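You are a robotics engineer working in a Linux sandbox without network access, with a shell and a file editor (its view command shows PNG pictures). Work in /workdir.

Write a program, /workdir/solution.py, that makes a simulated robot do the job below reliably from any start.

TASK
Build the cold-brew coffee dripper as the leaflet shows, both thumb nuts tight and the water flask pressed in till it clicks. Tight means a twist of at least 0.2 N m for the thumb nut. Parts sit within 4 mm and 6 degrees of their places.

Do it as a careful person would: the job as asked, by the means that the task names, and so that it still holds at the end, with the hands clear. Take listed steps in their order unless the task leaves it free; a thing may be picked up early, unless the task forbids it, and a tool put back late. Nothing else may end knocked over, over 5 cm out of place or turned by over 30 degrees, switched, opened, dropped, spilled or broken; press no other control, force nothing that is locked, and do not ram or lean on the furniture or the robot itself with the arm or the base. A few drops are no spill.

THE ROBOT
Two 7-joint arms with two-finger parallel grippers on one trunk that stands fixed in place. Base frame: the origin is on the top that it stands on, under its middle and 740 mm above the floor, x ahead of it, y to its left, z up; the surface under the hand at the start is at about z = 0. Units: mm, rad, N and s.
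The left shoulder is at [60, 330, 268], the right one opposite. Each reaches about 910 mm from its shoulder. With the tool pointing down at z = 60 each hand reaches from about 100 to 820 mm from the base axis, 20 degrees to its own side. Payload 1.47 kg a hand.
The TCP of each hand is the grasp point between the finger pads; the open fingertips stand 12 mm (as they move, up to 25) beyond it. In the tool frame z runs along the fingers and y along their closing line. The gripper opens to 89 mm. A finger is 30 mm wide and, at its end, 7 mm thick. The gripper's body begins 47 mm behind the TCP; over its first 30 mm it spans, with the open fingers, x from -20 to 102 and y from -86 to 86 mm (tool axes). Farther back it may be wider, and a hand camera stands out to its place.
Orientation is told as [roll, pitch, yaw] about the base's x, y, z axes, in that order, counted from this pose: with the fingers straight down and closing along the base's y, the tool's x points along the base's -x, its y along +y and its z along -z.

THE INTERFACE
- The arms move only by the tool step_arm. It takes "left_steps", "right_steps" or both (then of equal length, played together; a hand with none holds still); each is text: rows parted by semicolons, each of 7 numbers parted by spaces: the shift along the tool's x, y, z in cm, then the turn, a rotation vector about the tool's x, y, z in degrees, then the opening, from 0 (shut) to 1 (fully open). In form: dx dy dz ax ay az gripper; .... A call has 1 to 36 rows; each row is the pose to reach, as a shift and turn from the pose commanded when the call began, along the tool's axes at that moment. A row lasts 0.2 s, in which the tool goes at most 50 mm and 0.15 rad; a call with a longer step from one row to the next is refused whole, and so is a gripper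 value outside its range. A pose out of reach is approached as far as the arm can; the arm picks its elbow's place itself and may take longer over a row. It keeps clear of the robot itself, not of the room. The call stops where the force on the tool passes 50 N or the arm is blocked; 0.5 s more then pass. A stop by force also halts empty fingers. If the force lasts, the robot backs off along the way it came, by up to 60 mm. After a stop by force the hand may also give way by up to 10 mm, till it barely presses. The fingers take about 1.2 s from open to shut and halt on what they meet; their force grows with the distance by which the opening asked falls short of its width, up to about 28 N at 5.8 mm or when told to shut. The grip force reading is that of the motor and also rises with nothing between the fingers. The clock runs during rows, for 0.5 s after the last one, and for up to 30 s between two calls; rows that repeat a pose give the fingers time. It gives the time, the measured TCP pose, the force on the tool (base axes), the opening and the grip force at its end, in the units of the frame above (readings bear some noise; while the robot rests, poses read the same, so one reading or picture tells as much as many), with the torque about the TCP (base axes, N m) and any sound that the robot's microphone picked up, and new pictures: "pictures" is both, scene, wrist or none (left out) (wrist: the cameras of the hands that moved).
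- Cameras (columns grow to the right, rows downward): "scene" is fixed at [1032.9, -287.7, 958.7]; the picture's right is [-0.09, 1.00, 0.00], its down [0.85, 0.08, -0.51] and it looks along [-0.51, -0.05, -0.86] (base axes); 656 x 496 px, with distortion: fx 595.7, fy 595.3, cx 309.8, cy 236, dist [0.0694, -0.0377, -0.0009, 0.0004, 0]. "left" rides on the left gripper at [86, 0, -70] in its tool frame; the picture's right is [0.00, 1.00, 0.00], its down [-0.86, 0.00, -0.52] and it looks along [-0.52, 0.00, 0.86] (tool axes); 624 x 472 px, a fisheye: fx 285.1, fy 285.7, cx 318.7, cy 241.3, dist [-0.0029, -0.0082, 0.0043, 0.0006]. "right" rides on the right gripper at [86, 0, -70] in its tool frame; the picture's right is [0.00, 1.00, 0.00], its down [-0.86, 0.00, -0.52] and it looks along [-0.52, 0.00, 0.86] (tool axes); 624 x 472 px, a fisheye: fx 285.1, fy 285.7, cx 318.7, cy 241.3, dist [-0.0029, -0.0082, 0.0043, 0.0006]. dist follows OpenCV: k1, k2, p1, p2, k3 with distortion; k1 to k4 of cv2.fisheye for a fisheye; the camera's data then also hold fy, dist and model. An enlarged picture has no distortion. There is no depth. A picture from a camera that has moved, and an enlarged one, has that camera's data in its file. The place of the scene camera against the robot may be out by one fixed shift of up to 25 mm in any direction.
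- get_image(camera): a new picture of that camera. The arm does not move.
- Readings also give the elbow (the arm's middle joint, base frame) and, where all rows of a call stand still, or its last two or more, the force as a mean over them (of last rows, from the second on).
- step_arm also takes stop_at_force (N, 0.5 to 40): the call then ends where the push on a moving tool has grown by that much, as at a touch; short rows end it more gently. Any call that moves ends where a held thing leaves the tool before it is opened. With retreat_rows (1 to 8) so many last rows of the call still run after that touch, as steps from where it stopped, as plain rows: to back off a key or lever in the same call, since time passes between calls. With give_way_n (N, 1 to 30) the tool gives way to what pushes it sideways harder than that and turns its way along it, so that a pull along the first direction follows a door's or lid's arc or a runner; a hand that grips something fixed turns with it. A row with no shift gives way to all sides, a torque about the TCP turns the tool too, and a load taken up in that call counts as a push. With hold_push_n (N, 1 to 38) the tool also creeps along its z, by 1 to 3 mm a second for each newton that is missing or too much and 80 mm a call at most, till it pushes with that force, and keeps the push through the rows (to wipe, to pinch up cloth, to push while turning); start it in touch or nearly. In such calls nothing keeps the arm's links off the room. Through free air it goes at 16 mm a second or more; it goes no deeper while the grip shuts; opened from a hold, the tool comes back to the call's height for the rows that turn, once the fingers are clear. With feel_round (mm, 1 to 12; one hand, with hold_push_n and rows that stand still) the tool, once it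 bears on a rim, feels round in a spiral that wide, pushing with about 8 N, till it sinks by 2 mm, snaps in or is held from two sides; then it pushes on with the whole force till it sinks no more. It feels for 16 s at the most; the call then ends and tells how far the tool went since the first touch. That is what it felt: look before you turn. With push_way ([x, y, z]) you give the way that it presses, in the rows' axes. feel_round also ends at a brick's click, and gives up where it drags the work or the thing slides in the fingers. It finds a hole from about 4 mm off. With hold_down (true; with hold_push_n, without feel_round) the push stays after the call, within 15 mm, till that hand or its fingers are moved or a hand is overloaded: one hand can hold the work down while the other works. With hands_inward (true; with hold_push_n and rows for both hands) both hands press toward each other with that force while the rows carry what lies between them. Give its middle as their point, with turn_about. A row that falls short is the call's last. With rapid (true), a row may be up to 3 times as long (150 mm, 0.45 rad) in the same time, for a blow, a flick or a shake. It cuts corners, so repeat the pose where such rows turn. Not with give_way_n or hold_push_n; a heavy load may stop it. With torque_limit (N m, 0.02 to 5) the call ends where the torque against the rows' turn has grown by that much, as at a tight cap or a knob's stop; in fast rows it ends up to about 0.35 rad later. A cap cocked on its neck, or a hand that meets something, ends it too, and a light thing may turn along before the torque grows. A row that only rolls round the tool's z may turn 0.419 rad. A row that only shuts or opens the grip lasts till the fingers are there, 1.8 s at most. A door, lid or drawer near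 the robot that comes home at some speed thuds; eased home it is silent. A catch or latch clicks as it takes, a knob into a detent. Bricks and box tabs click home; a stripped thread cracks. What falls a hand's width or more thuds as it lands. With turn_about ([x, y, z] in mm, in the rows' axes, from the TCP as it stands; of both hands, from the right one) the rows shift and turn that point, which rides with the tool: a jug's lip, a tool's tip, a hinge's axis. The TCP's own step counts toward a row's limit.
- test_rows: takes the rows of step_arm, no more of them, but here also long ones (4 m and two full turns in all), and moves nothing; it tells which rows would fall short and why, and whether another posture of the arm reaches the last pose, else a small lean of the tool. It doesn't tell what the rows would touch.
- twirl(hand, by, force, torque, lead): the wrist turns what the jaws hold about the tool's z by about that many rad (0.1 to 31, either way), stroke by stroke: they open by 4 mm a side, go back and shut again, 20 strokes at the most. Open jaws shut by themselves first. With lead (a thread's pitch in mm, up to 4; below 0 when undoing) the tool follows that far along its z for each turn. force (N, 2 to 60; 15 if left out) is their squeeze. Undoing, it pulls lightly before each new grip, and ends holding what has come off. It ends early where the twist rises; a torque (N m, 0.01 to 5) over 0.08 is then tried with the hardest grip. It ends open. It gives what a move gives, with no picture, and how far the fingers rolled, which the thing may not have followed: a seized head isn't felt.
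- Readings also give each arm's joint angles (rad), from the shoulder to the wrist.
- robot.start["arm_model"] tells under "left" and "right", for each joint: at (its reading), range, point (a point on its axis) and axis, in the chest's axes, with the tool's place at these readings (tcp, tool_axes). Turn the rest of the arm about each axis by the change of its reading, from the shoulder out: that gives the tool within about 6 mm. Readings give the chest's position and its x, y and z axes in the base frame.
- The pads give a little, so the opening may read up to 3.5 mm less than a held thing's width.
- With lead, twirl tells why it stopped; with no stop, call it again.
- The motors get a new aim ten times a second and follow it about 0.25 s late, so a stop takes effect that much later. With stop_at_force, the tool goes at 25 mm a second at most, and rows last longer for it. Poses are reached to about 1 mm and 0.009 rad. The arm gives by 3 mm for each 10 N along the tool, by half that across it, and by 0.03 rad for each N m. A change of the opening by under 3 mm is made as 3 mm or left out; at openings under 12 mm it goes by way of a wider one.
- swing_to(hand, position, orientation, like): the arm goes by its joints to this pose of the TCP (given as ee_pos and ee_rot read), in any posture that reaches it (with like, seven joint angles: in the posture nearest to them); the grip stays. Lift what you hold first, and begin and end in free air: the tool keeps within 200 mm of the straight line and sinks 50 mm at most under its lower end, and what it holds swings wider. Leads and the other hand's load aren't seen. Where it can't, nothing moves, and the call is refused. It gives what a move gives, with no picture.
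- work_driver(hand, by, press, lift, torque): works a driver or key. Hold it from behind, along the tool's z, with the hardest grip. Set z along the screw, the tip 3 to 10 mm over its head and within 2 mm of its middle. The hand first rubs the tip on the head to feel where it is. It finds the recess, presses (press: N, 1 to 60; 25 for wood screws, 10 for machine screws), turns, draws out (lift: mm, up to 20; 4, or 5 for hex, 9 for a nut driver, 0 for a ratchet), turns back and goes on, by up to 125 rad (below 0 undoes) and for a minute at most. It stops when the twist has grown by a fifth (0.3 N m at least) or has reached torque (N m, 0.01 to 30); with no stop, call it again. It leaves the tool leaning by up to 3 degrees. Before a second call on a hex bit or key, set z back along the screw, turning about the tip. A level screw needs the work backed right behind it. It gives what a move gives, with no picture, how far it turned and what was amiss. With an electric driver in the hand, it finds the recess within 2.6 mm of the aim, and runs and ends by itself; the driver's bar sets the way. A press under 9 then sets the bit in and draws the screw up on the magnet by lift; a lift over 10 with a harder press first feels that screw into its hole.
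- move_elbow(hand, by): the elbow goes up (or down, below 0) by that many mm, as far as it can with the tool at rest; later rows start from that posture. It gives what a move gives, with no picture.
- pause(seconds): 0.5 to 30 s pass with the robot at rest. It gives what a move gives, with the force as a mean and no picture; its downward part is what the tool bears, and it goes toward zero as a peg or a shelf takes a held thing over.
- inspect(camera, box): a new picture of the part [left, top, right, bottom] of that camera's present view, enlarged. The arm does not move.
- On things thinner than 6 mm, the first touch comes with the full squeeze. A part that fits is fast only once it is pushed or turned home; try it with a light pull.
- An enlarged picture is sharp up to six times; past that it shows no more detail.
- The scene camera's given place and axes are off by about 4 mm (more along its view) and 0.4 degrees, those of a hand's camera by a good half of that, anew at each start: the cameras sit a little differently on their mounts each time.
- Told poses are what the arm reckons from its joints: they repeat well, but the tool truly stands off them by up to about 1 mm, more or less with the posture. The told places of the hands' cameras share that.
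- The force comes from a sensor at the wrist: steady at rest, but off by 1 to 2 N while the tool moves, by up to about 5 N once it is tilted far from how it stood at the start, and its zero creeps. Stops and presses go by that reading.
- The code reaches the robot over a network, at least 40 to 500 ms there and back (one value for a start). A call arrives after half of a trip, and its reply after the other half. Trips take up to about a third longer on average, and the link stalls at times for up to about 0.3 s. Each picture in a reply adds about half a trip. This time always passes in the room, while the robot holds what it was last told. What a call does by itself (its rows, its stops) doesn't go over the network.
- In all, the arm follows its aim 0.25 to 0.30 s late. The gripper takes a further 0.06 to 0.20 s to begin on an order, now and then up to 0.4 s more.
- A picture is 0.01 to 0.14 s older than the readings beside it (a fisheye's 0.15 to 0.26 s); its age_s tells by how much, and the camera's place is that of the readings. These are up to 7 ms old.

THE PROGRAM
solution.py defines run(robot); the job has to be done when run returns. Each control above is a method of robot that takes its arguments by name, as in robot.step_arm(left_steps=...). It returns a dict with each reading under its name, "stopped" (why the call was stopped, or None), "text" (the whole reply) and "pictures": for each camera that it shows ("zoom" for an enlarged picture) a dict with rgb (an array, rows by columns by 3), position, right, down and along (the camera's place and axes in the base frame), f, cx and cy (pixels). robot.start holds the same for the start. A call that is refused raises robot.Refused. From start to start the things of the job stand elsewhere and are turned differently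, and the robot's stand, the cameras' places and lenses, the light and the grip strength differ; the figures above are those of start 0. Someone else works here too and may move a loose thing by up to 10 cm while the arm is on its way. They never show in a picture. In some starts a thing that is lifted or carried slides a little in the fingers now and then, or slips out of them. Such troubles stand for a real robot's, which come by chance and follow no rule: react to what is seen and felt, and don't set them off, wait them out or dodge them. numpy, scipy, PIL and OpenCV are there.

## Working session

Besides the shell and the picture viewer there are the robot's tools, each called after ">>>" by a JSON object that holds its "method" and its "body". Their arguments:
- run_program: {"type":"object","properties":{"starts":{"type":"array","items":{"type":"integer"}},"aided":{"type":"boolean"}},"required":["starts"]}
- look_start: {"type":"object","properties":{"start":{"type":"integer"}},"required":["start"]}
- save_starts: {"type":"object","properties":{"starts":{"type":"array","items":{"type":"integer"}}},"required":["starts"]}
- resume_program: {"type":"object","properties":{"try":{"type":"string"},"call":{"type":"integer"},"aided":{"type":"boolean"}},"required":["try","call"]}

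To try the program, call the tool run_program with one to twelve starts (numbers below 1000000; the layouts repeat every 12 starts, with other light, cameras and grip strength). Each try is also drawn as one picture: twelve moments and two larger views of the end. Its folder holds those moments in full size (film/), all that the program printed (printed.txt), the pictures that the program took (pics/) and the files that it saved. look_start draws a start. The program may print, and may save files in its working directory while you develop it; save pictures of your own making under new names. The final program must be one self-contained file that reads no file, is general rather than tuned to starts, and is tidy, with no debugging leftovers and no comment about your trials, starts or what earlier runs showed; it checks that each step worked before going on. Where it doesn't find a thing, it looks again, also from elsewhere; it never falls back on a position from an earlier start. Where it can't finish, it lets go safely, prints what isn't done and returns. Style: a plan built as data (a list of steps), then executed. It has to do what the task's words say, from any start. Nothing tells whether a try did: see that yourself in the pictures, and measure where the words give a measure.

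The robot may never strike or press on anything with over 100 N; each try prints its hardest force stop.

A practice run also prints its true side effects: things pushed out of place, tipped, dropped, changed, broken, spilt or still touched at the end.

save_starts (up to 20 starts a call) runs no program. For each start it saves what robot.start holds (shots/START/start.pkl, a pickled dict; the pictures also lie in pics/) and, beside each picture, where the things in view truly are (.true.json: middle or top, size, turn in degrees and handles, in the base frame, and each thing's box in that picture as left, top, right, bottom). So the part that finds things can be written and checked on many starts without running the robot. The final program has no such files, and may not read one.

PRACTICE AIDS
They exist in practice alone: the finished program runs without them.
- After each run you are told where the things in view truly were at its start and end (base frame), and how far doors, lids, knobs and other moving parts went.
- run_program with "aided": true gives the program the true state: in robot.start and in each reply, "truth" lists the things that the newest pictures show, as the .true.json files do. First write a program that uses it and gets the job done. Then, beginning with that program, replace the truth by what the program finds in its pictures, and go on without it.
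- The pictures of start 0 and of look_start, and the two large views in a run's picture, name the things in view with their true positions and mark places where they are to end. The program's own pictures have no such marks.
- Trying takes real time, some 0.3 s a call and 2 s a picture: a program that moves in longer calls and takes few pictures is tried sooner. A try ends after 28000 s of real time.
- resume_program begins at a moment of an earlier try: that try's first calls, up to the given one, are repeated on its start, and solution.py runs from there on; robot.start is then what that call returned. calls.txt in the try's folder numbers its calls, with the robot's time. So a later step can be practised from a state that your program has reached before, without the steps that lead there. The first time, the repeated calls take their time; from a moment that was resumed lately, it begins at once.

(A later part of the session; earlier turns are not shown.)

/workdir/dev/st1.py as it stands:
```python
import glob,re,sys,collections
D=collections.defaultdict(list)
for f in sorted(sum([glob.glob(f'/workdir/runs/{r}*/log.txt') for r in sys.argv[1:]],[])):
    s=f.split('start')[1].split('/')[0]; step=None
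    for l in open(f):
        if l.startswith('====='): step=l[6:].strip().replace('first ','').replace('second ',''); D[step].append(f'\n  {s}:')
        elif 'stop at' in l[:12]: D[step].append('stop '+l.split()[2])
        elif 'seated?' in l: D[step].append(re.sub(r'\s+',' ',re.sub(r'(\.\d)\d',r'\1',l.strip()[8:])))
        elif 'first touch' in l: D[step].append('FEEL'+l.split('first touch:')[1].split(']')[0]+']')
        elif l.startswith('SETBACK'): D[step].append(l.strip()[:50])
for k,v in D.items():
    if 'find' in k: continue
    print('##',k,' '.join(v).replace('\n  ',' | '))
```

```bash
cd /workdir; cp solution.py dev/solution_026.py; ./lg 026_start69 'step_arm r {1}' 170 | sed -n '/===== set in the grounds glass/,/===== set in the sieve/p' | grep -v "swing_to" | head -70; echo; ./lg 026_start40 'swing_to' 170 | head -32
```

```text
===== set in the grounds glass
   [301] t629 step_arm r {1} -> [354.1, -269.0, 218.1] F[-0.1, 0.0, -0.6] g80.3  
  fit#63 track grounds glass | 0.92 p1.2 [ 1.2 -0.   0.2] [0.6 0.6 0.3]
   [307] t640 step_arm r {3, 'saf': 6} -> [140.5, 151.1, 76.3] F[-0.2, 0.1, -0.7] g80.3  
  fit#64 track grounds glass | 0.91 p1.2 [ 0.1 -0.   0.2] [-0. -0. -0.]
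   [310] t644 step_arm r {9, 'saf': 6} -> [147.8, 159.3, 42.5] F[-0.3, 0.2, -0.7] g80.3  
   [311] t646 step_arm r {1} -> [147.5, 159.2, 42.2] F[-0.3, 0.1, -0.5] g54.7  
   [312] t649 step_arm r {5, 'saf': 15} -> [147.4, 159.6, 92.1] F[-0.3, 0.1, -0.8] g22.1 row 5 (right hand): the held thing left the tool 
SETBACK the grounds glass slipped out of the fingers 
===== set in the grounds glass
   [313] t651 step_arm r {1} -> [147.4, 159.8, 92.2] F[-0.3, 0.2, -0.7] g32.3  
   [314] t654 step_arm r {5, 'saf': 20} -> [147.2, 159.2, 141.9] F[-0.4, 0.1, -0.9] g32.3  
   [315] t655 step_arm r {1} -> [147.3, 159.3, 141.9] F[-0.2, 0.3, -0.8] g88.8  
gather grounds glass ((0.12), ([206., 162.,  46.])) ((-0.54), ([243., 100., 264.])) ((-0.73), ([ 14.,  41., 114.]))
gather grounds glass ((0.37), ([64.,  8., 36.])) ((0.09), ([207., 160.,  48.])) ((-0.0), ([ 904., -356.,   46.])) ((-0.65), ([ 299., -209.,   70.])) ((-0.9), ([ 577., -48
  fit#65 examine grounds glass | 0.33 p3 [ 0.7 -3.9  1.1] [2.9 1.9 1.8]
   alikes [-2.16 -1.43]
  fit#66 examine grounds glass | 0.21 p3 [-3.8 -1.8 -1.9] [-1.5 -2.4 -0.3]
gather grounds glass ((0.62), ([194., 154.,  35.])) ((0.25), ([ 885., -229.,   34.])) ((-0.2), ([47., 11., 36.])) ((-0.7), ([ 275., -221.,   78.])) ((-0.93), ([ 337., -30
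  fit#67 examine grounds glass | 0.94 p3 [ 0.1 -0.5 -0.1] [-0.7  0.5  0. ]
   alikes [1.11 0.03]
   [434] t865 step_arm r {1} -> [161.1, 96.9, 160.9] F[-0.6, 0.2, -0.9] g80.8  
  fit#68 track grounds glass | 0.90 p1.2 [-0.   0.2  0. ] [ 0.  -0.1 -0. ]
   [439] t872 step_arm r {3, 'saf': 6} -> [193.6, 153.7, 94.4] F[-0.6, -0.1, -0.7] g80.8  
  fit#69 track grounds glass | 0.92 p1.2 [0.1 0.1 0.2] [ 0. -0.  0.]
   [442] t876 step_arm r {9, 'saf': 6} -> [194.2, 154.8, 59.5] F[-0.5, 0.2, -0.7] g80.8  
   [443] t878 step_arm r {1} -> [194.1, 154.6, 59.3] F[-0.4, 0.0, -0.5] g54.7  
   [444] t881 step_arm r {5, 'saf': 15} -> [193.9, 154.5, 109.3] F[-0.4, 0.0, -1.8] g54.7  
  fit#70 track_held grounds glass | 0.88 p0.3 [-0.4 -0.4 -0.2] [ 0. -0. -0.]
SETBACK the grounds glass slipped out of the fingers 
===== set in the grounds glass
   [448] t885 step_arm r {1} -> [292.8, 88.7, 201.9] F[-0.4, 0.0, -0.9] g32.3  
   [449] t887 step_arm r {1} -> [292.8, 88.7, 201.9] F[-0.4, 0.0, -0.7] g88.8  
gather grounds glass ((-0.3), ([164., 178.,  18.])) ((-0.52), ([304., 200., 309.])) ((-0.54), ([322., 182., 273.])) ((-0.56), ([435., 210., 202.]))
gather grounds glass ((0.57), ([163., 176.,  25.])) ((0.43), ([62.,  3., 43.])) ((0.07), ([ 964., -346.,   49.])) ((-0.15), ([ 275., -200.,   64.])) ((-2.06), ([ 607., -5
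  fit#71 examine grounds glass | 0.79 p3 [ 0.8 -0.7  1.5] [-2.1 -2.9  3.5]
   alikes [0.93 0.36]
   [508] t1004 step_arm l {1} -> [309.7, 409.7, 449.8] F[-0.3, -0.4, -0.1] g80.8  
  fit#72 track grounds glass | 0.92 p1.2 [-0.2  0.2  0.3] [ 0.2  0.2 -0.1]
   [514] t1018 step_arm l {3, 'saf': 6} -> [141.4, 171.8, 75.0] F[0.1, -0.5, 0.1] g80.8  
  fit#73 track grounds glass | 0.90 p1.2 [-0.1 -0.1  0.4] [-0. -0. -0.]
   [517] t1022 step_arm l {9, 'saf': 6} -> [148.7, 181.7, 42.3] F[-0.3, -0.6, 0.0] g80.8  
   [518] t1024 step_arm l {1} -> [148.6, 181.8, 42.4] F[-0.3, -0.5, 0.2] g55.2  
   [519] t1027 step_arm l {5, 'saf': 15} -> [148.2, 181.5, 92.7] F[-0.4, -0.1, -1.2] g55.2  
  fit#74 track_held grounds glass | 0.89 p0.3 [-0.1 -0.1 -0.8] [ 1.6 -1.8  0. ]
  fit#75 track_held grounds glass | 0.79 p0.3 [ 0.1  0.1 -0.4] [-0.   0.2  0. ]
  fit#76 track_dripper plinth | 0.83 p1.2 [-0.  -1.2 -0.1] [ 0.  -0.  -0.2]
   miss [ -0.37  -0.81 -53.11] h 90.11 turn 0.10
   [528] t1041 step_arm l {11, 'saf': 5} -> [360.8, -255.7, 217.3] F[0.5, -0.9, -1.6] g55.2  
  fit#77 track_held grounds glass | 0.80 p0.3 [-0.   0.1 -0.1] [-0.1  0.   0. ]
  fit#78 track_dripper plinth | 0.82 p0.5 [ 0.1  0.2 -0.1] [-0.1  0.  -0.1]
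   miss [ 0.3  -0.88 -9.79] h 36.79 turn 0.04
   [531] t1044 step_arm l {2, 'saf': 5} -> [361.7, -256.8, 207.5] F[0.3, -0.9, -1.7] g55.2  
  fit#79 track_held grounds glass | 0.84 p0.3 [-0.1 -0.1 -0. ] [ 0.1 -0.   0. ]
  fit#80 track_dripper plinth | 0.86 p0.2 [-0.1  0.1  0.1] [-0.  0. -0.]
   miss [-0.51  0.25 -2.01] h 27.01 turn 0.11
   [534] t1047 step_arm l {1, 'saf': 5} -> [360.3, -256.8, 205.3] F[0.2, -0.8, -1.9] g55.2  
   [535] t1052 step_arm l {23, 'saf': 5} -> [361.2, -256.8, 181.1] F[0.1, -0.6, -0.6] g55.2 row 22 (left hand): the force on the tool changed by as much as was asked 
   stop at 0.57 [ 0.1 -0.6 -0.6]
   [536] t1053 step_arm l {1} -> [361.2, -256.8, 181.2] F[0.3, -0.7, -0.9] g81.3  
   [537] t1056 step_arm l {6, 'saf': 8} -> [390.6, -204.7, 183.3] F[0.4, -0.8, -1.0] g81.3  
  fit#81 track_dripper plinth | 0.79 p1.2 [-0.7 -0.2  0.5] [-0.3  0.  -0.4]
  fit#82 track grounds glass | 0.76 p1.2 [-0.   0.3 -0.1] [ 0.5  0.4 -0. ]
   seated? [0.33 0.17 0.03] 0.24
===== set in the sieve

===== find the parts
   [1] t3 step_arm l {6, 'saf': 20} -> [497.9, -21.9, 322.2] F[0.1, 0.0, -0.1] g88.7  
   [2] t6 swing_to l {} -> [310.8, 409.8, 449.6] F[0.3, 0.3, 0.1] g88.7  
   [3] t9 swing_to r {} -> [129.4, -599.7, 400.3] F[-0.2, 0.2, -0.1] g88.7  
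   [6] t14 swing_to r {} -> [320.9, -589.3, 427.0] F[-0.3, -0.1, 0.0] g88.7  
   [9] t18 swing_to r {} -> [426.1, -298.8, 427.1] F[0.0, 0.1, 0.0] g88.7  
   [12] t22 swing_to r {} -> [270.4, -28.2, 426.9] F[-0.1, 0.0, -0.1] g88.7  
sheets 0.80 ('parts board', ([ 400., -230.,    0.]), 135) ('leaflet', ([ 376., -710.,    0.]), 129)
plinth 0.66 [[  -0.7    -0.71    0.    327.4 ]  [   0.71   -0.7     0.   -245.44]  [  -0.      0.      1.     10.95]  [   0.      0.      0.      1.  ]]
   [15] t31 swing_to r {} -> [348.5, -232.1, 235.3] F[0.0, 0.1, -0.1] g88.7  
   [18] t34 swing_to r {} -> [302.6, -330.2, 216.0] F[-0.5, -0.5, 0.0] g88.7  
   [21] t40 swing_to r {} -> [283.4, -199.7, 225.8] F[0.0, 0.5, -0.2] g88.7  
   [24] t44 swing_to r {} -> [372.6, -201.1, 226.2] F[0.0, 0.1, 0.3] g88.7  
   [27] t47 swing_to r {} -> [371.6, -290.9, 226.4] F[-0.3, -0.7, 0.2] g88.7  
  fit#0 calibrate plinth | 0.39 p6 [ 2.  -1.9  0.5] [-0.  -0.   0.2]
cal [ 0.59  2.21 -0.17  0.    0.    0.  ] [ 327.28 -242.7    11.43]
SETBACK the plinth isn't where it seemed 
===== find the parts
   [30] t54 step_arm r {10, 'saf': 20} -> [371.2, -290.7, 326.4] F[-0.3, -1.0, 0.0] g88.7  
   [31] t56 swing_to r {} -> [129.2, -599.8, 400.1] F[-0.3, 0.1, -0.3] g88.7  
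   [34] t61 swing_to r {} -> [320.9, -589.5, 427.2] F[-0.4, 0.1, -0.2] g88.7  
   [37] t64 swing_to r {} -> [426.3, -296.6, 427.6] F[-0.1, 0.0, 0.0] g88.7  
   [40] t68 swing_to r {} -> [269.9, -28.0, 427.4] F[0.1, -0.1, 0.2] g88.7  
sheets 0.80 ('parts board', ([ 400., -230.,    0.]), 135) ('leaflet', ([ 376., -710.,    0.]), 129)
plinth 0.91 [[  -0.71   -0.71   -0.    351.15]  [   0.71   -0.71    0.   -269.67]  [  -0.      0.      1.     11.48]  [   0.      0.      0.      1.  ]]
   [43] t76 swing_to r {} -> [376.1, -269.1, 234.7] F[-0.2, 0.0, 0.3] g88.7  
   [46] t79 swing_to r {} -> [305.7, -313.3, 227.0] F[-0.6, 0.3, -0.1] g88.7  
   [49] t86 swing_to r {} -> [307.1, -223.6, 227.1] F[0.0, 0.4, -0.4] g88.7  
   [52] t89 swing_to r {} -> [396.7, -225.0, 226.5] F[-0.3, 0.0, 0.2] g88.7  
   [55] t92 swing_to r {} -> [395.4, -314.2, 226.8] F[0.0, -0.8, 0.1] g88.7  
  fit#1 calibrate plinth | 0.90 p6 [-0.8 -2.2 -0.3] [ 0. -0.  0.]
cal [ 1.13  1.44  0.53 -0.    0.    0.  ] [ 353.26 -268.67   11.18]
```

```bash
cd /workdir; python3 dev/st1.py 026 | cut -c1-250
```

```text
## set in the post  | 40: stop -0.20 [-1.7 -1.4 -0.0] 1.0  | 40: stop -0.33 [-1.9 -1.6 0.0] 1.0 [ 0.0 0.4 -0.0] 0.1  | 43: stop -0.05 [-1.9 -0.6 0.1] 0.9  | 43: stop -0.00 [-1.9 -1.7 -0.0] 1.1 [-0.1 0.3 0.1] 0.1  | 44: stop -0.16 [-2.4 -1.1 -0.1] 0.9
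## set in the carafe  | 40: stop 2.08 FEEL [-1.8, -0.1, -1.2] stop 0.05 [-0.4 -0.6 0.1 ] 0.1 [-0.8 0.1 0.0] 1.5  | 43: stop 2.40 FEEL [0.9, -1.7, -1.8] stop 0.39 [ 1. -1.1 0.0] 0.2 [ 0.8 -0.3 -0.0] 1.3  | 44: stop -0.13 [ 0.1 0.2 -0.0] 0.0 [0.2 1.0 0
## set in the wide shelf  | 40: stop 0.95 [0.1 0.5 0.6] 0.2  | 43: stop 0.35 [-0.1 0.5 0.5] 0.1  | 44: stop 0.13 [ 0.3 -0.0 0.4] 0.4  | 46: stop 0.89 [-0.5 0.4 0.7] 0.3  | 47: stop 0.68 [0.4 0.3 0.7] 0.1  | 53: stop 0.34 [-0.4 0.2 0.7] 0.3  | 62: sto
## set in the grounds glass  | 40: stop 0.58 [ 0.5 -0.0 0.0] 0.3  | 43: stop 0.82 [-0.0 -0.5 0.2] 0.3  | 44: stop 0.33 [-0.0 -0.5 -0.2] 0.1  | 46: stop 0.77 [ 0.1 -0.5 0.2] 0.1  | 47: stop 0.70 [ 0.3 -0.7 0.3] 0.1  | 53: stop 0.63 [-0.1 -0.4 -0.0] 0.
## set in the sieve  | 40: stop 0.58 [ 0.7 -0.6 0.2] 1.1  | 43: stop 0.59 [0.2 0.1 0.2] 0.3  | 44: stop -0.15 [ 0.4 0.0 -0.2] 0.0  | 46: stop -0.20 [ 0.2 0.0 -0.2] 0.0  | 47: SETBACK the sieve isn't where it was  | 47: stop 0.16 [ 1.0 0.3 -0.4] 0.0  
## set in the narrow shelf  | 40: stop 1.00 [-0.7 0.6 0.6] 0.2  | 43: stop 0.96 [-0.3 -0.1 0.9] 0.1  | 44: stop 0.72 [0.3 1.0 0.5] 0.1  | 46: stop 0.95 [ 0.2 -0.4 0.8] 0.0  | 47: stop 1.84 [0.6 0.3 0.9 ] 0.3  | 53: stop 1.17 [ 0.8 -0.9 0.9] 0.1  | 62
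## set in the nut  | 40: stop 8.47  | 40: stop 8.20  | 43: stop 9.40  | 43: stop 9.16  | 44: stop 8.19  | 44: stop 8.18  | 46: stop 8.81  | 46: stop 7.71  | 47: stop 8.65  | 47: stop 8.16  | 53: stop 8.26  | 53: stop 9.01  | 62: stop 9.18  | 62: stop
## tighten the nut  | 40: [-0.1 0.3 -0.0] 0.3  | 40: [-0.9 -0.9 1.3] 0.3  | 43: [-0. -1.4 1.1] 0.1  | 43: [-0.4 -1.0 0.8] 0.1  | 44: [-0.0 -1.3 2.4] 0.0 [-0.7 -0.8 0.7] 0.2  | 44: [-3.0 -0.2 0.7] 0.6 [-1.3 -0.5 0.9] 0.5  | 46: [ 0.1 -0.3 0.8] 0.5  | 
## make sure that the nut is still tight  | 40: [-0.1 -0.5 0.1] 0.6  | 43: [-0.0 -1.0 0.3] 0.2  | 44: [-0.7 0.7 1.3] 0.3  | 46: [-0.1 -1.0 0.9] 0.3  | 47: [0.0 0.0 0.6] 0.1  | 53: [-0.0 0.7 0.5] 0.4  | 62: [-0.3 -0.8 0.5] 0.2  | 69: [ 0.1 -0.2 0.8] 0
## set in the valve  | 40: stop 0.27 [ 0.0 -0.2 0.3] 0.3  | 43: stop 0.12 [ 0.5 -0.3 0.8] 0.7  | 44: stop 0.26 [ 0.5 -1.2 -0.5 ] 0.1  | 46: stop 0.59 [ 2.6 2.2 -0.7 ] 0.1 [0.6 0.0 0.4] 0.1  | 47: stop 1.27 [0.4 0.5 0.2] 0.8  | 53: stop 18.75 FEEL [0.
## set in the flask  | 40: stop 1.81 [-0.1 -0.2 0. ] 0.1  | 43: SETBACK the flask has moved  | 43: stop 1.60 [ 0.3 -0.1 0.0] 0.2  | 44: stop 1.68 [-0.0 0.0 0. ] 0.0  | 46: stop 1.82 [0.2 0.6 0.5] 0.1  | 47: stop 1.35 [0.1 0.5 0. ] 0.0  | 53: stop 2.1
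## press the flask in  | 40:  | 43:  | 44:  | 46:  | 47:  | 53:  | 62:  | 69:
## set in the lid  | 40: stop 0.08 [ 0.0 0.4 -0.0] 0.1  | 43: SETBACK the lid slipped out of the fingers  | 43: stop 0.25 [-0.6 0.5 0.5] 0.3  | 44: stop -0.05 [ 0.1 -0.1 -0.7] 0.2  | 46: stop 0.03 [-3.8 5.1 6.8 ] 0.0 [-0.2 -0.1 1.2] 0.1  | 47: stop -
```

View /workdir/runs/026_start69/film.png

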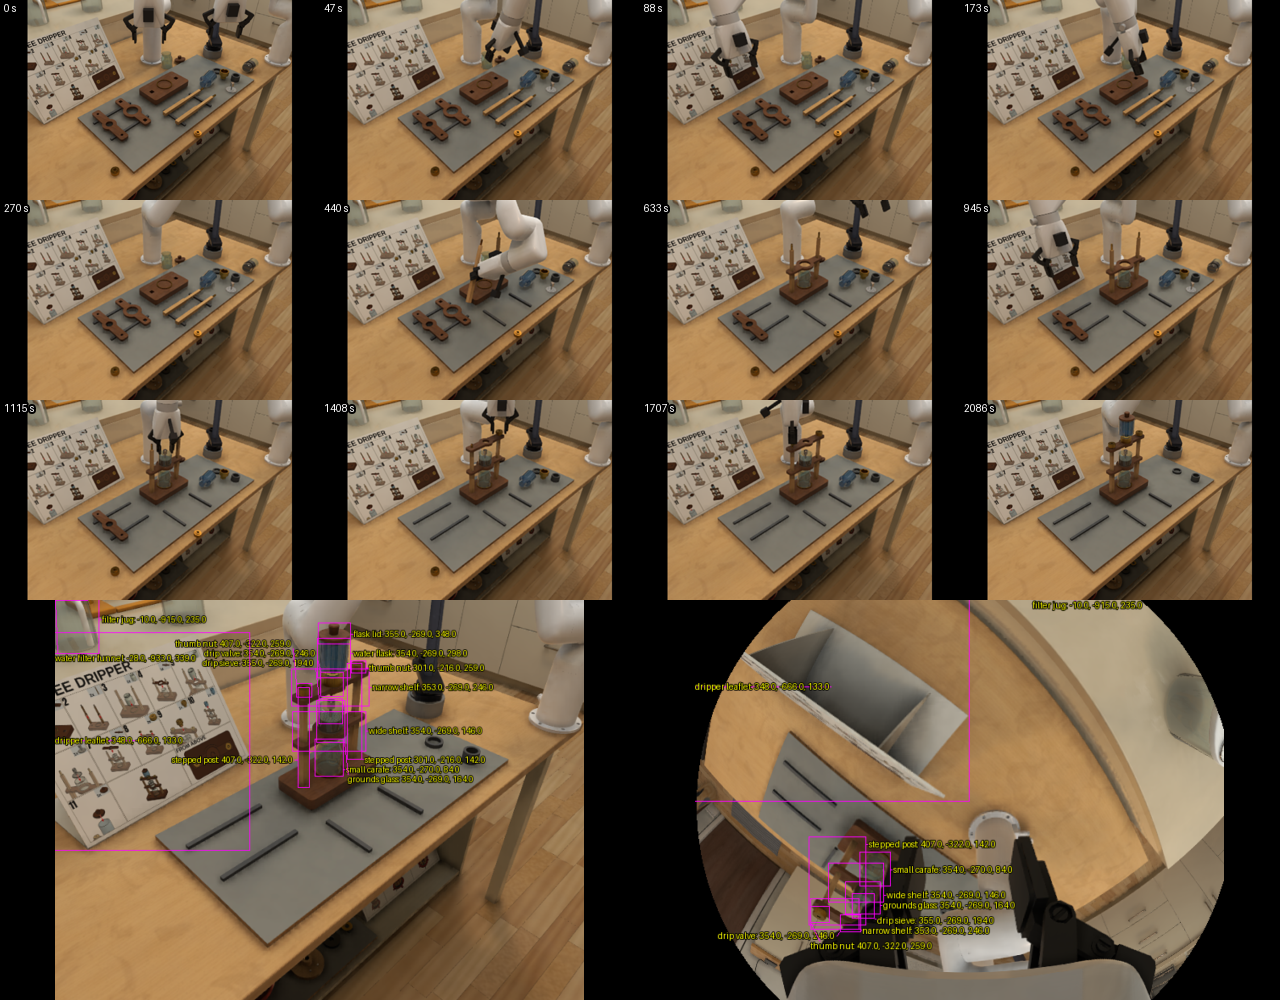

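```bash
cd /workdir; cat src/33*
```

```text
# ---------------------------------------------------------------- finding things

USUAL_GREY = np.array([0.155, -0.02, 4.45])     # warmth, redness and brightness of the parts board
COLOURS = {                                     # their ranges against the board's, and how softly these end
    "grey": [((-0.25, 0.17), (-0.12, 0.12), (-1, 0.7))],
    "paper": [((-0.08, 0.16), (-0.08, 0.1), (0.1, 2))],
    "beech": [((0.32, 0.62), (-0.07, 0.06), (-0.7, 2))],
    "walnut": [((0.26, 0.9), (0.075, 1), (-3, 0))],
    "brass": [((0.56, 9), (-9, 0.02), (-3, 2)), ((0.05, 9), (-9, -0.03), (0.55, 2))],
    "green": [((-0.12, 0.42), (-0.3, -0.04), (-0.6, 0.3))],
    "blue": [((-9, -0.09), (-1, 0.03), (-1, 0.4)), ((-9, 0.1), (-0.06, -0.015), (-0.8, -0.25))],
    "coffee": [((0.03, 0.4), (0.03, 0.4), (-1.5, -0.5))],
    "steel": [((-0.15, 0.1), (-0.05, 0.08), (0, 2))],
}
COLOUR_SOFTNESS = (0.02, 0.012, 0.05)


def tones(view, sigma):
    """Warmth, redness and brightness of each pixel."""
    logs = np.log(np.maximum(np.exp(view.smooth(sigma)) - 16, 1))
    return logs @ np.float32([[0.55, 0.83, 1 / 3], [0.28, -1.38, 1 / 3], [-0.83, 0.55, 1 / 3]])


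def colour_map(view, colour):
    """How well each pixel has a colour, from 0 to 1."""
    tone = tones(view, 0.8 if view.model else 1.4) - np.float32(USUAL_GREY if colour == "grey" else view.grey)
    likeness = np.max([np.prod([np.clip(0.5 + np.minimum(tone[..., k] - low, high - tone[..., k]) / (2 * soft), 0, 1)
                                for k, ((low, high), soft) in enumerate(zip(box, COLOUR_SOFTNESS))], 0)
                       for box in COLOURS[colour]], 0)
    if colour == "steel":
        scale = view.focal[0] / np.linalg.norm(view.eye - [*view.eye[:2] / 2, 0])
        level = tone[..., 2] * 100 + 128
        usual = cv2.medianBlur(np.clip(level, 0, 255).astype(np.uint8), min(int(25 * scale), 100) * 2 + 1)
        likeness *= np.clip((level - usual - 5) / 6, 0, 1)
        likeness = cv2.morphologyEx(likeness, cv2.MORPH_CLOSE, np.ones((int(4 * scale) + 1,) * 2))
    return likeness.astype(np.float32)


def sharpness(view, points):
    """How much a view tells about places: it falls with the size of a pixel there."""
    return 1 / (0.8 + np.linalg.norm(points - view.eye, axis=-1) / view.focal[0]) ** 2


class Poll:
    """A grid of places over the table, and where they show in the views."""

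    def __init__(self, views, area, reach, known, step=7.0, heights=(10, 25, 42, 60)):
        self.step, self.heights = step, heights
        lines = [np.arange(-half, half + 1, step) for half in reach]
        self.places = to_world(area, np.stack(np.meshgrid(*lines, heights, indexing="ij"), -1))
        self.ballots = []
        for view in views:
            seen = view.shows(self.places.reshape(-1, 3), as_blinds(known)).reshape(self.places.shape[:-1])
            self.ballots.append((view, view.project(self.places[seen]), seen, sharpness(view, self.places[seen])))

    def votes(self, colour, alike=()):
        """The weight of the views that show a colour at each place, and of all that show no alike body there."""
        votes, voters = np.zeros((2, *self.places.shape[:-1]))
        for view, pixels, seen, weights in self.ballots:
            weights = weights * (1 - view.sample(view.cover(alike), pixels))
            votes[seen] += weights * view.sample(colour_map(view, colour), pixels)
            voters[seen] += weights
        return votes, voters

    def sheet(self, kind):
        """The merit and the pose of the best match of a thing's big face."""
        corner, along, across = SHEETS[kind]
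        votes, voters = self.votes(kind.colour)
        votes = (2 * votes - 0.8 * voters) / (voters + 0.05)
        u, v = np.meshgrid(*(np.arange(-45, side + 45, 7) / side for side in np.linalg.norm([along, across], axis=1)))
        points = corner + u.reshape(-1, 1) * along + v.reshape(-1, 1) * across
        inside = (np.maximum(np.abs(u - 0.5), np.abs(v - 0.5)) < 0.5).ravel()
        weights = np.where(inside, 1 / inside.sum(), -0.6 / (~inside).sum()) * (points[:, 2] > 0)
        levels = np.argmin(np.abs(points[:, 2:] - self.heights), 1)
        half, best = int((kind.shape.reach + 70) / self.step), (-np.inf, None)
        for axes in spin(2, np.radians(np.arange(0, 360 / kind.folds, 3))):
            cells = np.round(points @ axes[:2].T / self.step).astype(int) + half
            stencil = np.zeros((2 * half + 1, 2 * half + 1, len(self.heights)))
            np.add.at(stencil, (*cells.T, levels), weights)
            merits = sum(cv2.filter2D(votes[..., k], -1, stencil[..., k], borderType=cv2.BORDER_CONSTANT)
                         for k in set(levels))
            if merits.max() > best[0]:
                best = merits.max(), frame(self.places[..., 0, :].reshape(-1, 3)[np.argmax(merits)] * [1, 1, 0], axes)
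        return best

    def spots(self, kind, known, count):
        """The places with most of a kind's colour that no known body accounts for."""
        votes, voters = self.votes(kind.colour, [body for body in known if body.kind.colour in (kind.colour, "paper")])
        votes = (votes / (voters + 0.15)) ** 2
        size = np.sort(kind.shape.box[1] - kind.shape.box[0])[1] / self.step
        taken = gaps(self.places, [body for body in known if body.kind.colour != "grey"], 9) < 7
        near, far = (ndimage.gaussian_filter(votes * ~taken, (size * s, size * s, 0)) for s in (0.3, 1.0))
        votes = near - 0.8 * far
        peaks = votes == ndimage.maximum_filter(votes, (int(size) + 3, int(size) + 3, 7))
        order = np.argsort(-votes[peaks])[:count]
        return [place for place, vote in zip(self.places[peaks][order], votes[peaks][order])
                if vote > 0.12 * votes.max()]


class Patch:
    """The edges, sorted by direction, and the colour that a view shows on a plane that faces it."""

    def __init__(self, view, kind, middle, cell, known):
        along = unit(middle - view.eye)
        self.camera = frame(view.eye, turn_onto(Z, along))
        self.zoom = np.linalg.norm(middle - view.eye) / cell
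        self.half = int(kind.shape.reach * 1.25 / cell) + 16
        steps = np.arange(-self.half, self.half + 1) * cell
        plane = middle + steps[:, None, None] * self.camera[:3, 1] + steps[:, None] * self.camera[:3, 0]
        pixels = view.project(plane)
        density = view.focal[0] / self.zoom
        tone = view.sample(view.smooth(max(0.7, round(density) / 2)), pixels)
        front = (view.eye + (plane - view.eye) * (1 - min(kind.shape.reach, 40) / cell / self.zoom)).reshape(-1, 3)
        seen = view.shows(front, as_blinds(known)).reshape(plane.shape[:-1])
        down, right = np.gradient(tone, axis=(0, 1))
        slopes = np.array([np.linalg.norm(right * np.cos(a) + down * np.sin(a), axis=2)
                           for a in np.arange(8) * np.pi / 8])
        least = 1.2 * EDGE_SLOPE * min(density, 1.3)
        edges = slopes ** 2 / (slopes ** 2 + least ** 2) * (slopes / (slopes.max(0) + 1e-6)) ** 4
        edges = ndimage.gaussian_filter(edges, (0, 0.7, 0.7))
        self.edges = ((edges - 0.8 * ndimage.gaussian_filter(edges, (0, 4, 4))) * seen).ravel()
        self.colour = np.where(seen, view.sample(colour_map(view, kind.colour), pixels), 0.4).ravel()
        self.weight = sharpness(view, middle) * seen[self.half // 2:-self.half // 2, self.half // 2:-self.half // 2].mean()

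    def cells(self, points):
        p = to_local(self.camera, points)
        return p[:, :2] / np.maximum(p[:, 2:], 1) * self.zoom

    def index(self, cells, limit):
        cells = np.clip(np.round(cells), -limit, limit).astype(int)
        return cells[:, 1] * (2 * self.half + 1) + cells[:, 0]

    def scores(self, kind, pose, shifts):
        """How well a part at pose, moved by each of the shifts, matches."""
        eye = unit(to_local(pose, self.camera[:3, 3]) - kind.shape.centroid)
        bearing = np.arctan2(eye[1], eye[0])
        if not kind.folds:
            pose, bearing = pose @ frame(axes=spin(2, bearing)), 0
        grain = 0.2 if kind.folds else 0.07
        points, tangents, skin = sketch(kind, round(bearing / grain) * grain, round(np.arcsin(eye[2]) / grain) * grain)
        middle = to_world(pose, kind.shape.centroid)
        moves = self.index(self.cells(middle + shifts), 14)[:, None] + len(self.colour) // 2
        cells = self.cells(to_world(pose, points))
        run = self.cells(to_world(pose, points + tangents)) - cells
        bins = np.round(np.arctan2(run[:, 0], -run[:, 1]) / np.pi * 8).astype(int) % 8
        edges = self.edges[moves + self.index(cells, self.half - 14) + bins * len(self.colour)].mean(1)
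        colour = self.colour[moves + self.index(self.cells(to_world(pose, skin)), self.half - 14)].mean(1)
        return self.weight * (edges + 0.3 * colour)


@functools.cache
def sketch(kind, bearing, rise):
    """A few of a kind's edges as seen from one direction, and a few points within it."""
    shape = kind.shape
    points, tangents = shape.edges(shape.centroid + heading(bearing, rise) * (250 + 3 * shape.reach), shape.reach / 20)
    some = np.linspace(0, len(points) - 1, 100).astype(int)
    skin = shape.skin(shape.reach / 8)
    skin = skin[np.random.default_rng(0).integers(len(skin), size=50)]
    return points[some], tangents[some], skin + 0.1 * (shape.centroid - skin)


@functools.cache
def attitudes(kind):
    """The ways in which a thing may be turned where it lies."""
    if not kind.folds:
        k = np.arange(300)
        return np.array([turn_onto(Z, heading(a, b)) for a, b in zip(k * 2.39996, np.arcsin(1 - k / 149.5))])
    pitches = np.radians([90, 78, 102, 66, 114] if kind is POST else [0])
    yaws = np.radians(np.arange(0, 180 if kind.folds == 2 else 360, 4))
    return np.array([spin(2, yaw) @ spin(1, pitch) for yaw in yaws for pitch in pitches])


def best_views(views, middle, known, count):
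    """The sharpest views of a place that see it from unlike sides."""
    views = [view for view in views if view.shows(middle[None] + [0, 0, 15], as_blinds(known))[0]]
    merits = np.array([sharpness(view, middle) for view in views])
    chosen = []
    while len(chosen) < min(count, len(views)):
        chosen.append(views[np.argmax(merits)])
        merits *= [min(1, angle_between(view.eye - middle, chosen[-1].eye - middle) / 0.7) for view in views]
    return chosen


def guesses(kind, views, middle, known, count):
    """The unlike poses near a place at which a kind matches the views best."""
    step, turns = max(2.5, kind.shape.reach / 25), attitudes(kind)
    steps = np.arange(-4, 5) * step
    shifts = np.array(list(itertools.product(steps, steps, steps[1:-1] if kind.grip else [0])))
    for _ in range(5):
        patches = [Patch(view, kind, middle, step / 2, known) for view in views]
        poses = [frame(middle - axes @ kind.shape.centroid, axes) for axes in turns]
        scores = np.array([sum(patch.scores(kind, pose, shifts) for patch in patches) for pose in poses])
        shift = shifts[np.argmax(scores.max(0))]
        if np.abs(shift).max() < 3.5 * step:
            break
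        middle = middle + shift
    merits, found = scores.max(1), []
    for _ in range(count):
        best = np.argmax(merits)
        found.append(shifted(poses[best], shifts[np.argmax(scores[best])]))
        axis = 0 if kind.folds in (1, 2) else 2
        merits[angle_between(turns[:, :, axis], turns[best, :, axis]) < 0.45] = -np.inf
    return found


def colour_share(kind, pose, views, known):
    """How much of a part has its colour in the views."""
    skin = to_world(pose, sketch(kind, 0, 0)[2])
    samples = [view.sample(colour_map(view, kind.colour), view.project(skin[view.shows(skin, as_blinds(known))]))
               for view in views]
    return np.concatenate([[0], *samples]).mean()


def look_alikes(kind, pose):
    """Poses with much the same outline: a post that is slid along itself, a round part that is turned end for end."""
    if kind is POST:
        return [pose @ frame(Z * slide) for slide in range(-105, 106, 15) if slide]
    return [] if kind.folds else [pose @ frame(Z * sum(kind.grip[:2]), spin(0, np.pi))]


def unrest(kind, pose, known):
    """What speaks against a pose at which a part floats, or sinks into something."""
    gap = gaps(to_world(pose, kind.shape.skin(kind.shape.reach / 8)), known).min()
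    return 0.04 * max(0, abs(gap) - 1.5) + 0.08 * max(0, -3 - gap)


def recognise(kind, views, middle, known):
    """The merit and the pose of the best match of a kind near a place."""
    standing = [body for body in known if body.kind not in (BOARD, TABLE)]
    if not kind.grip:
        middle = np.array([*middle[:2], kind.shape.centroid[2] + BOARD_TOP])
    views, size = best_views(views, middle, standing, 4), max(1, kind.shape.reach / 60)

    def refined(pose):
        belief = Belief(pose, (10, 10, 10 if kind.grip else 1), (0.2 if kind.grip else 0.003,) * 2 + (0.2,),
                        frame(kind.shape.middle))
        agreement = fit([(kind.shape, belief)], views, as_blinds(standing), (4 * size, 2.5 * size, 1.5 * size, 1.5))
        return (agreement + 0.4 * colour_share(kind, belief.pose, views, standing)
                - (unrest(kind, belief.pose, known) if kind.grip else 0), belief.pose)

    if not views:
        return 0.0, None
    best = max(map(refined, guesses(kind, views, middle, standing, 1 if kind.folds else 3)), key=merit_of)
    return max([best, *map(refined, look_alikes(kind, best[1]))], key=merit_of)


def merit_of(find):
    return find[0]
```

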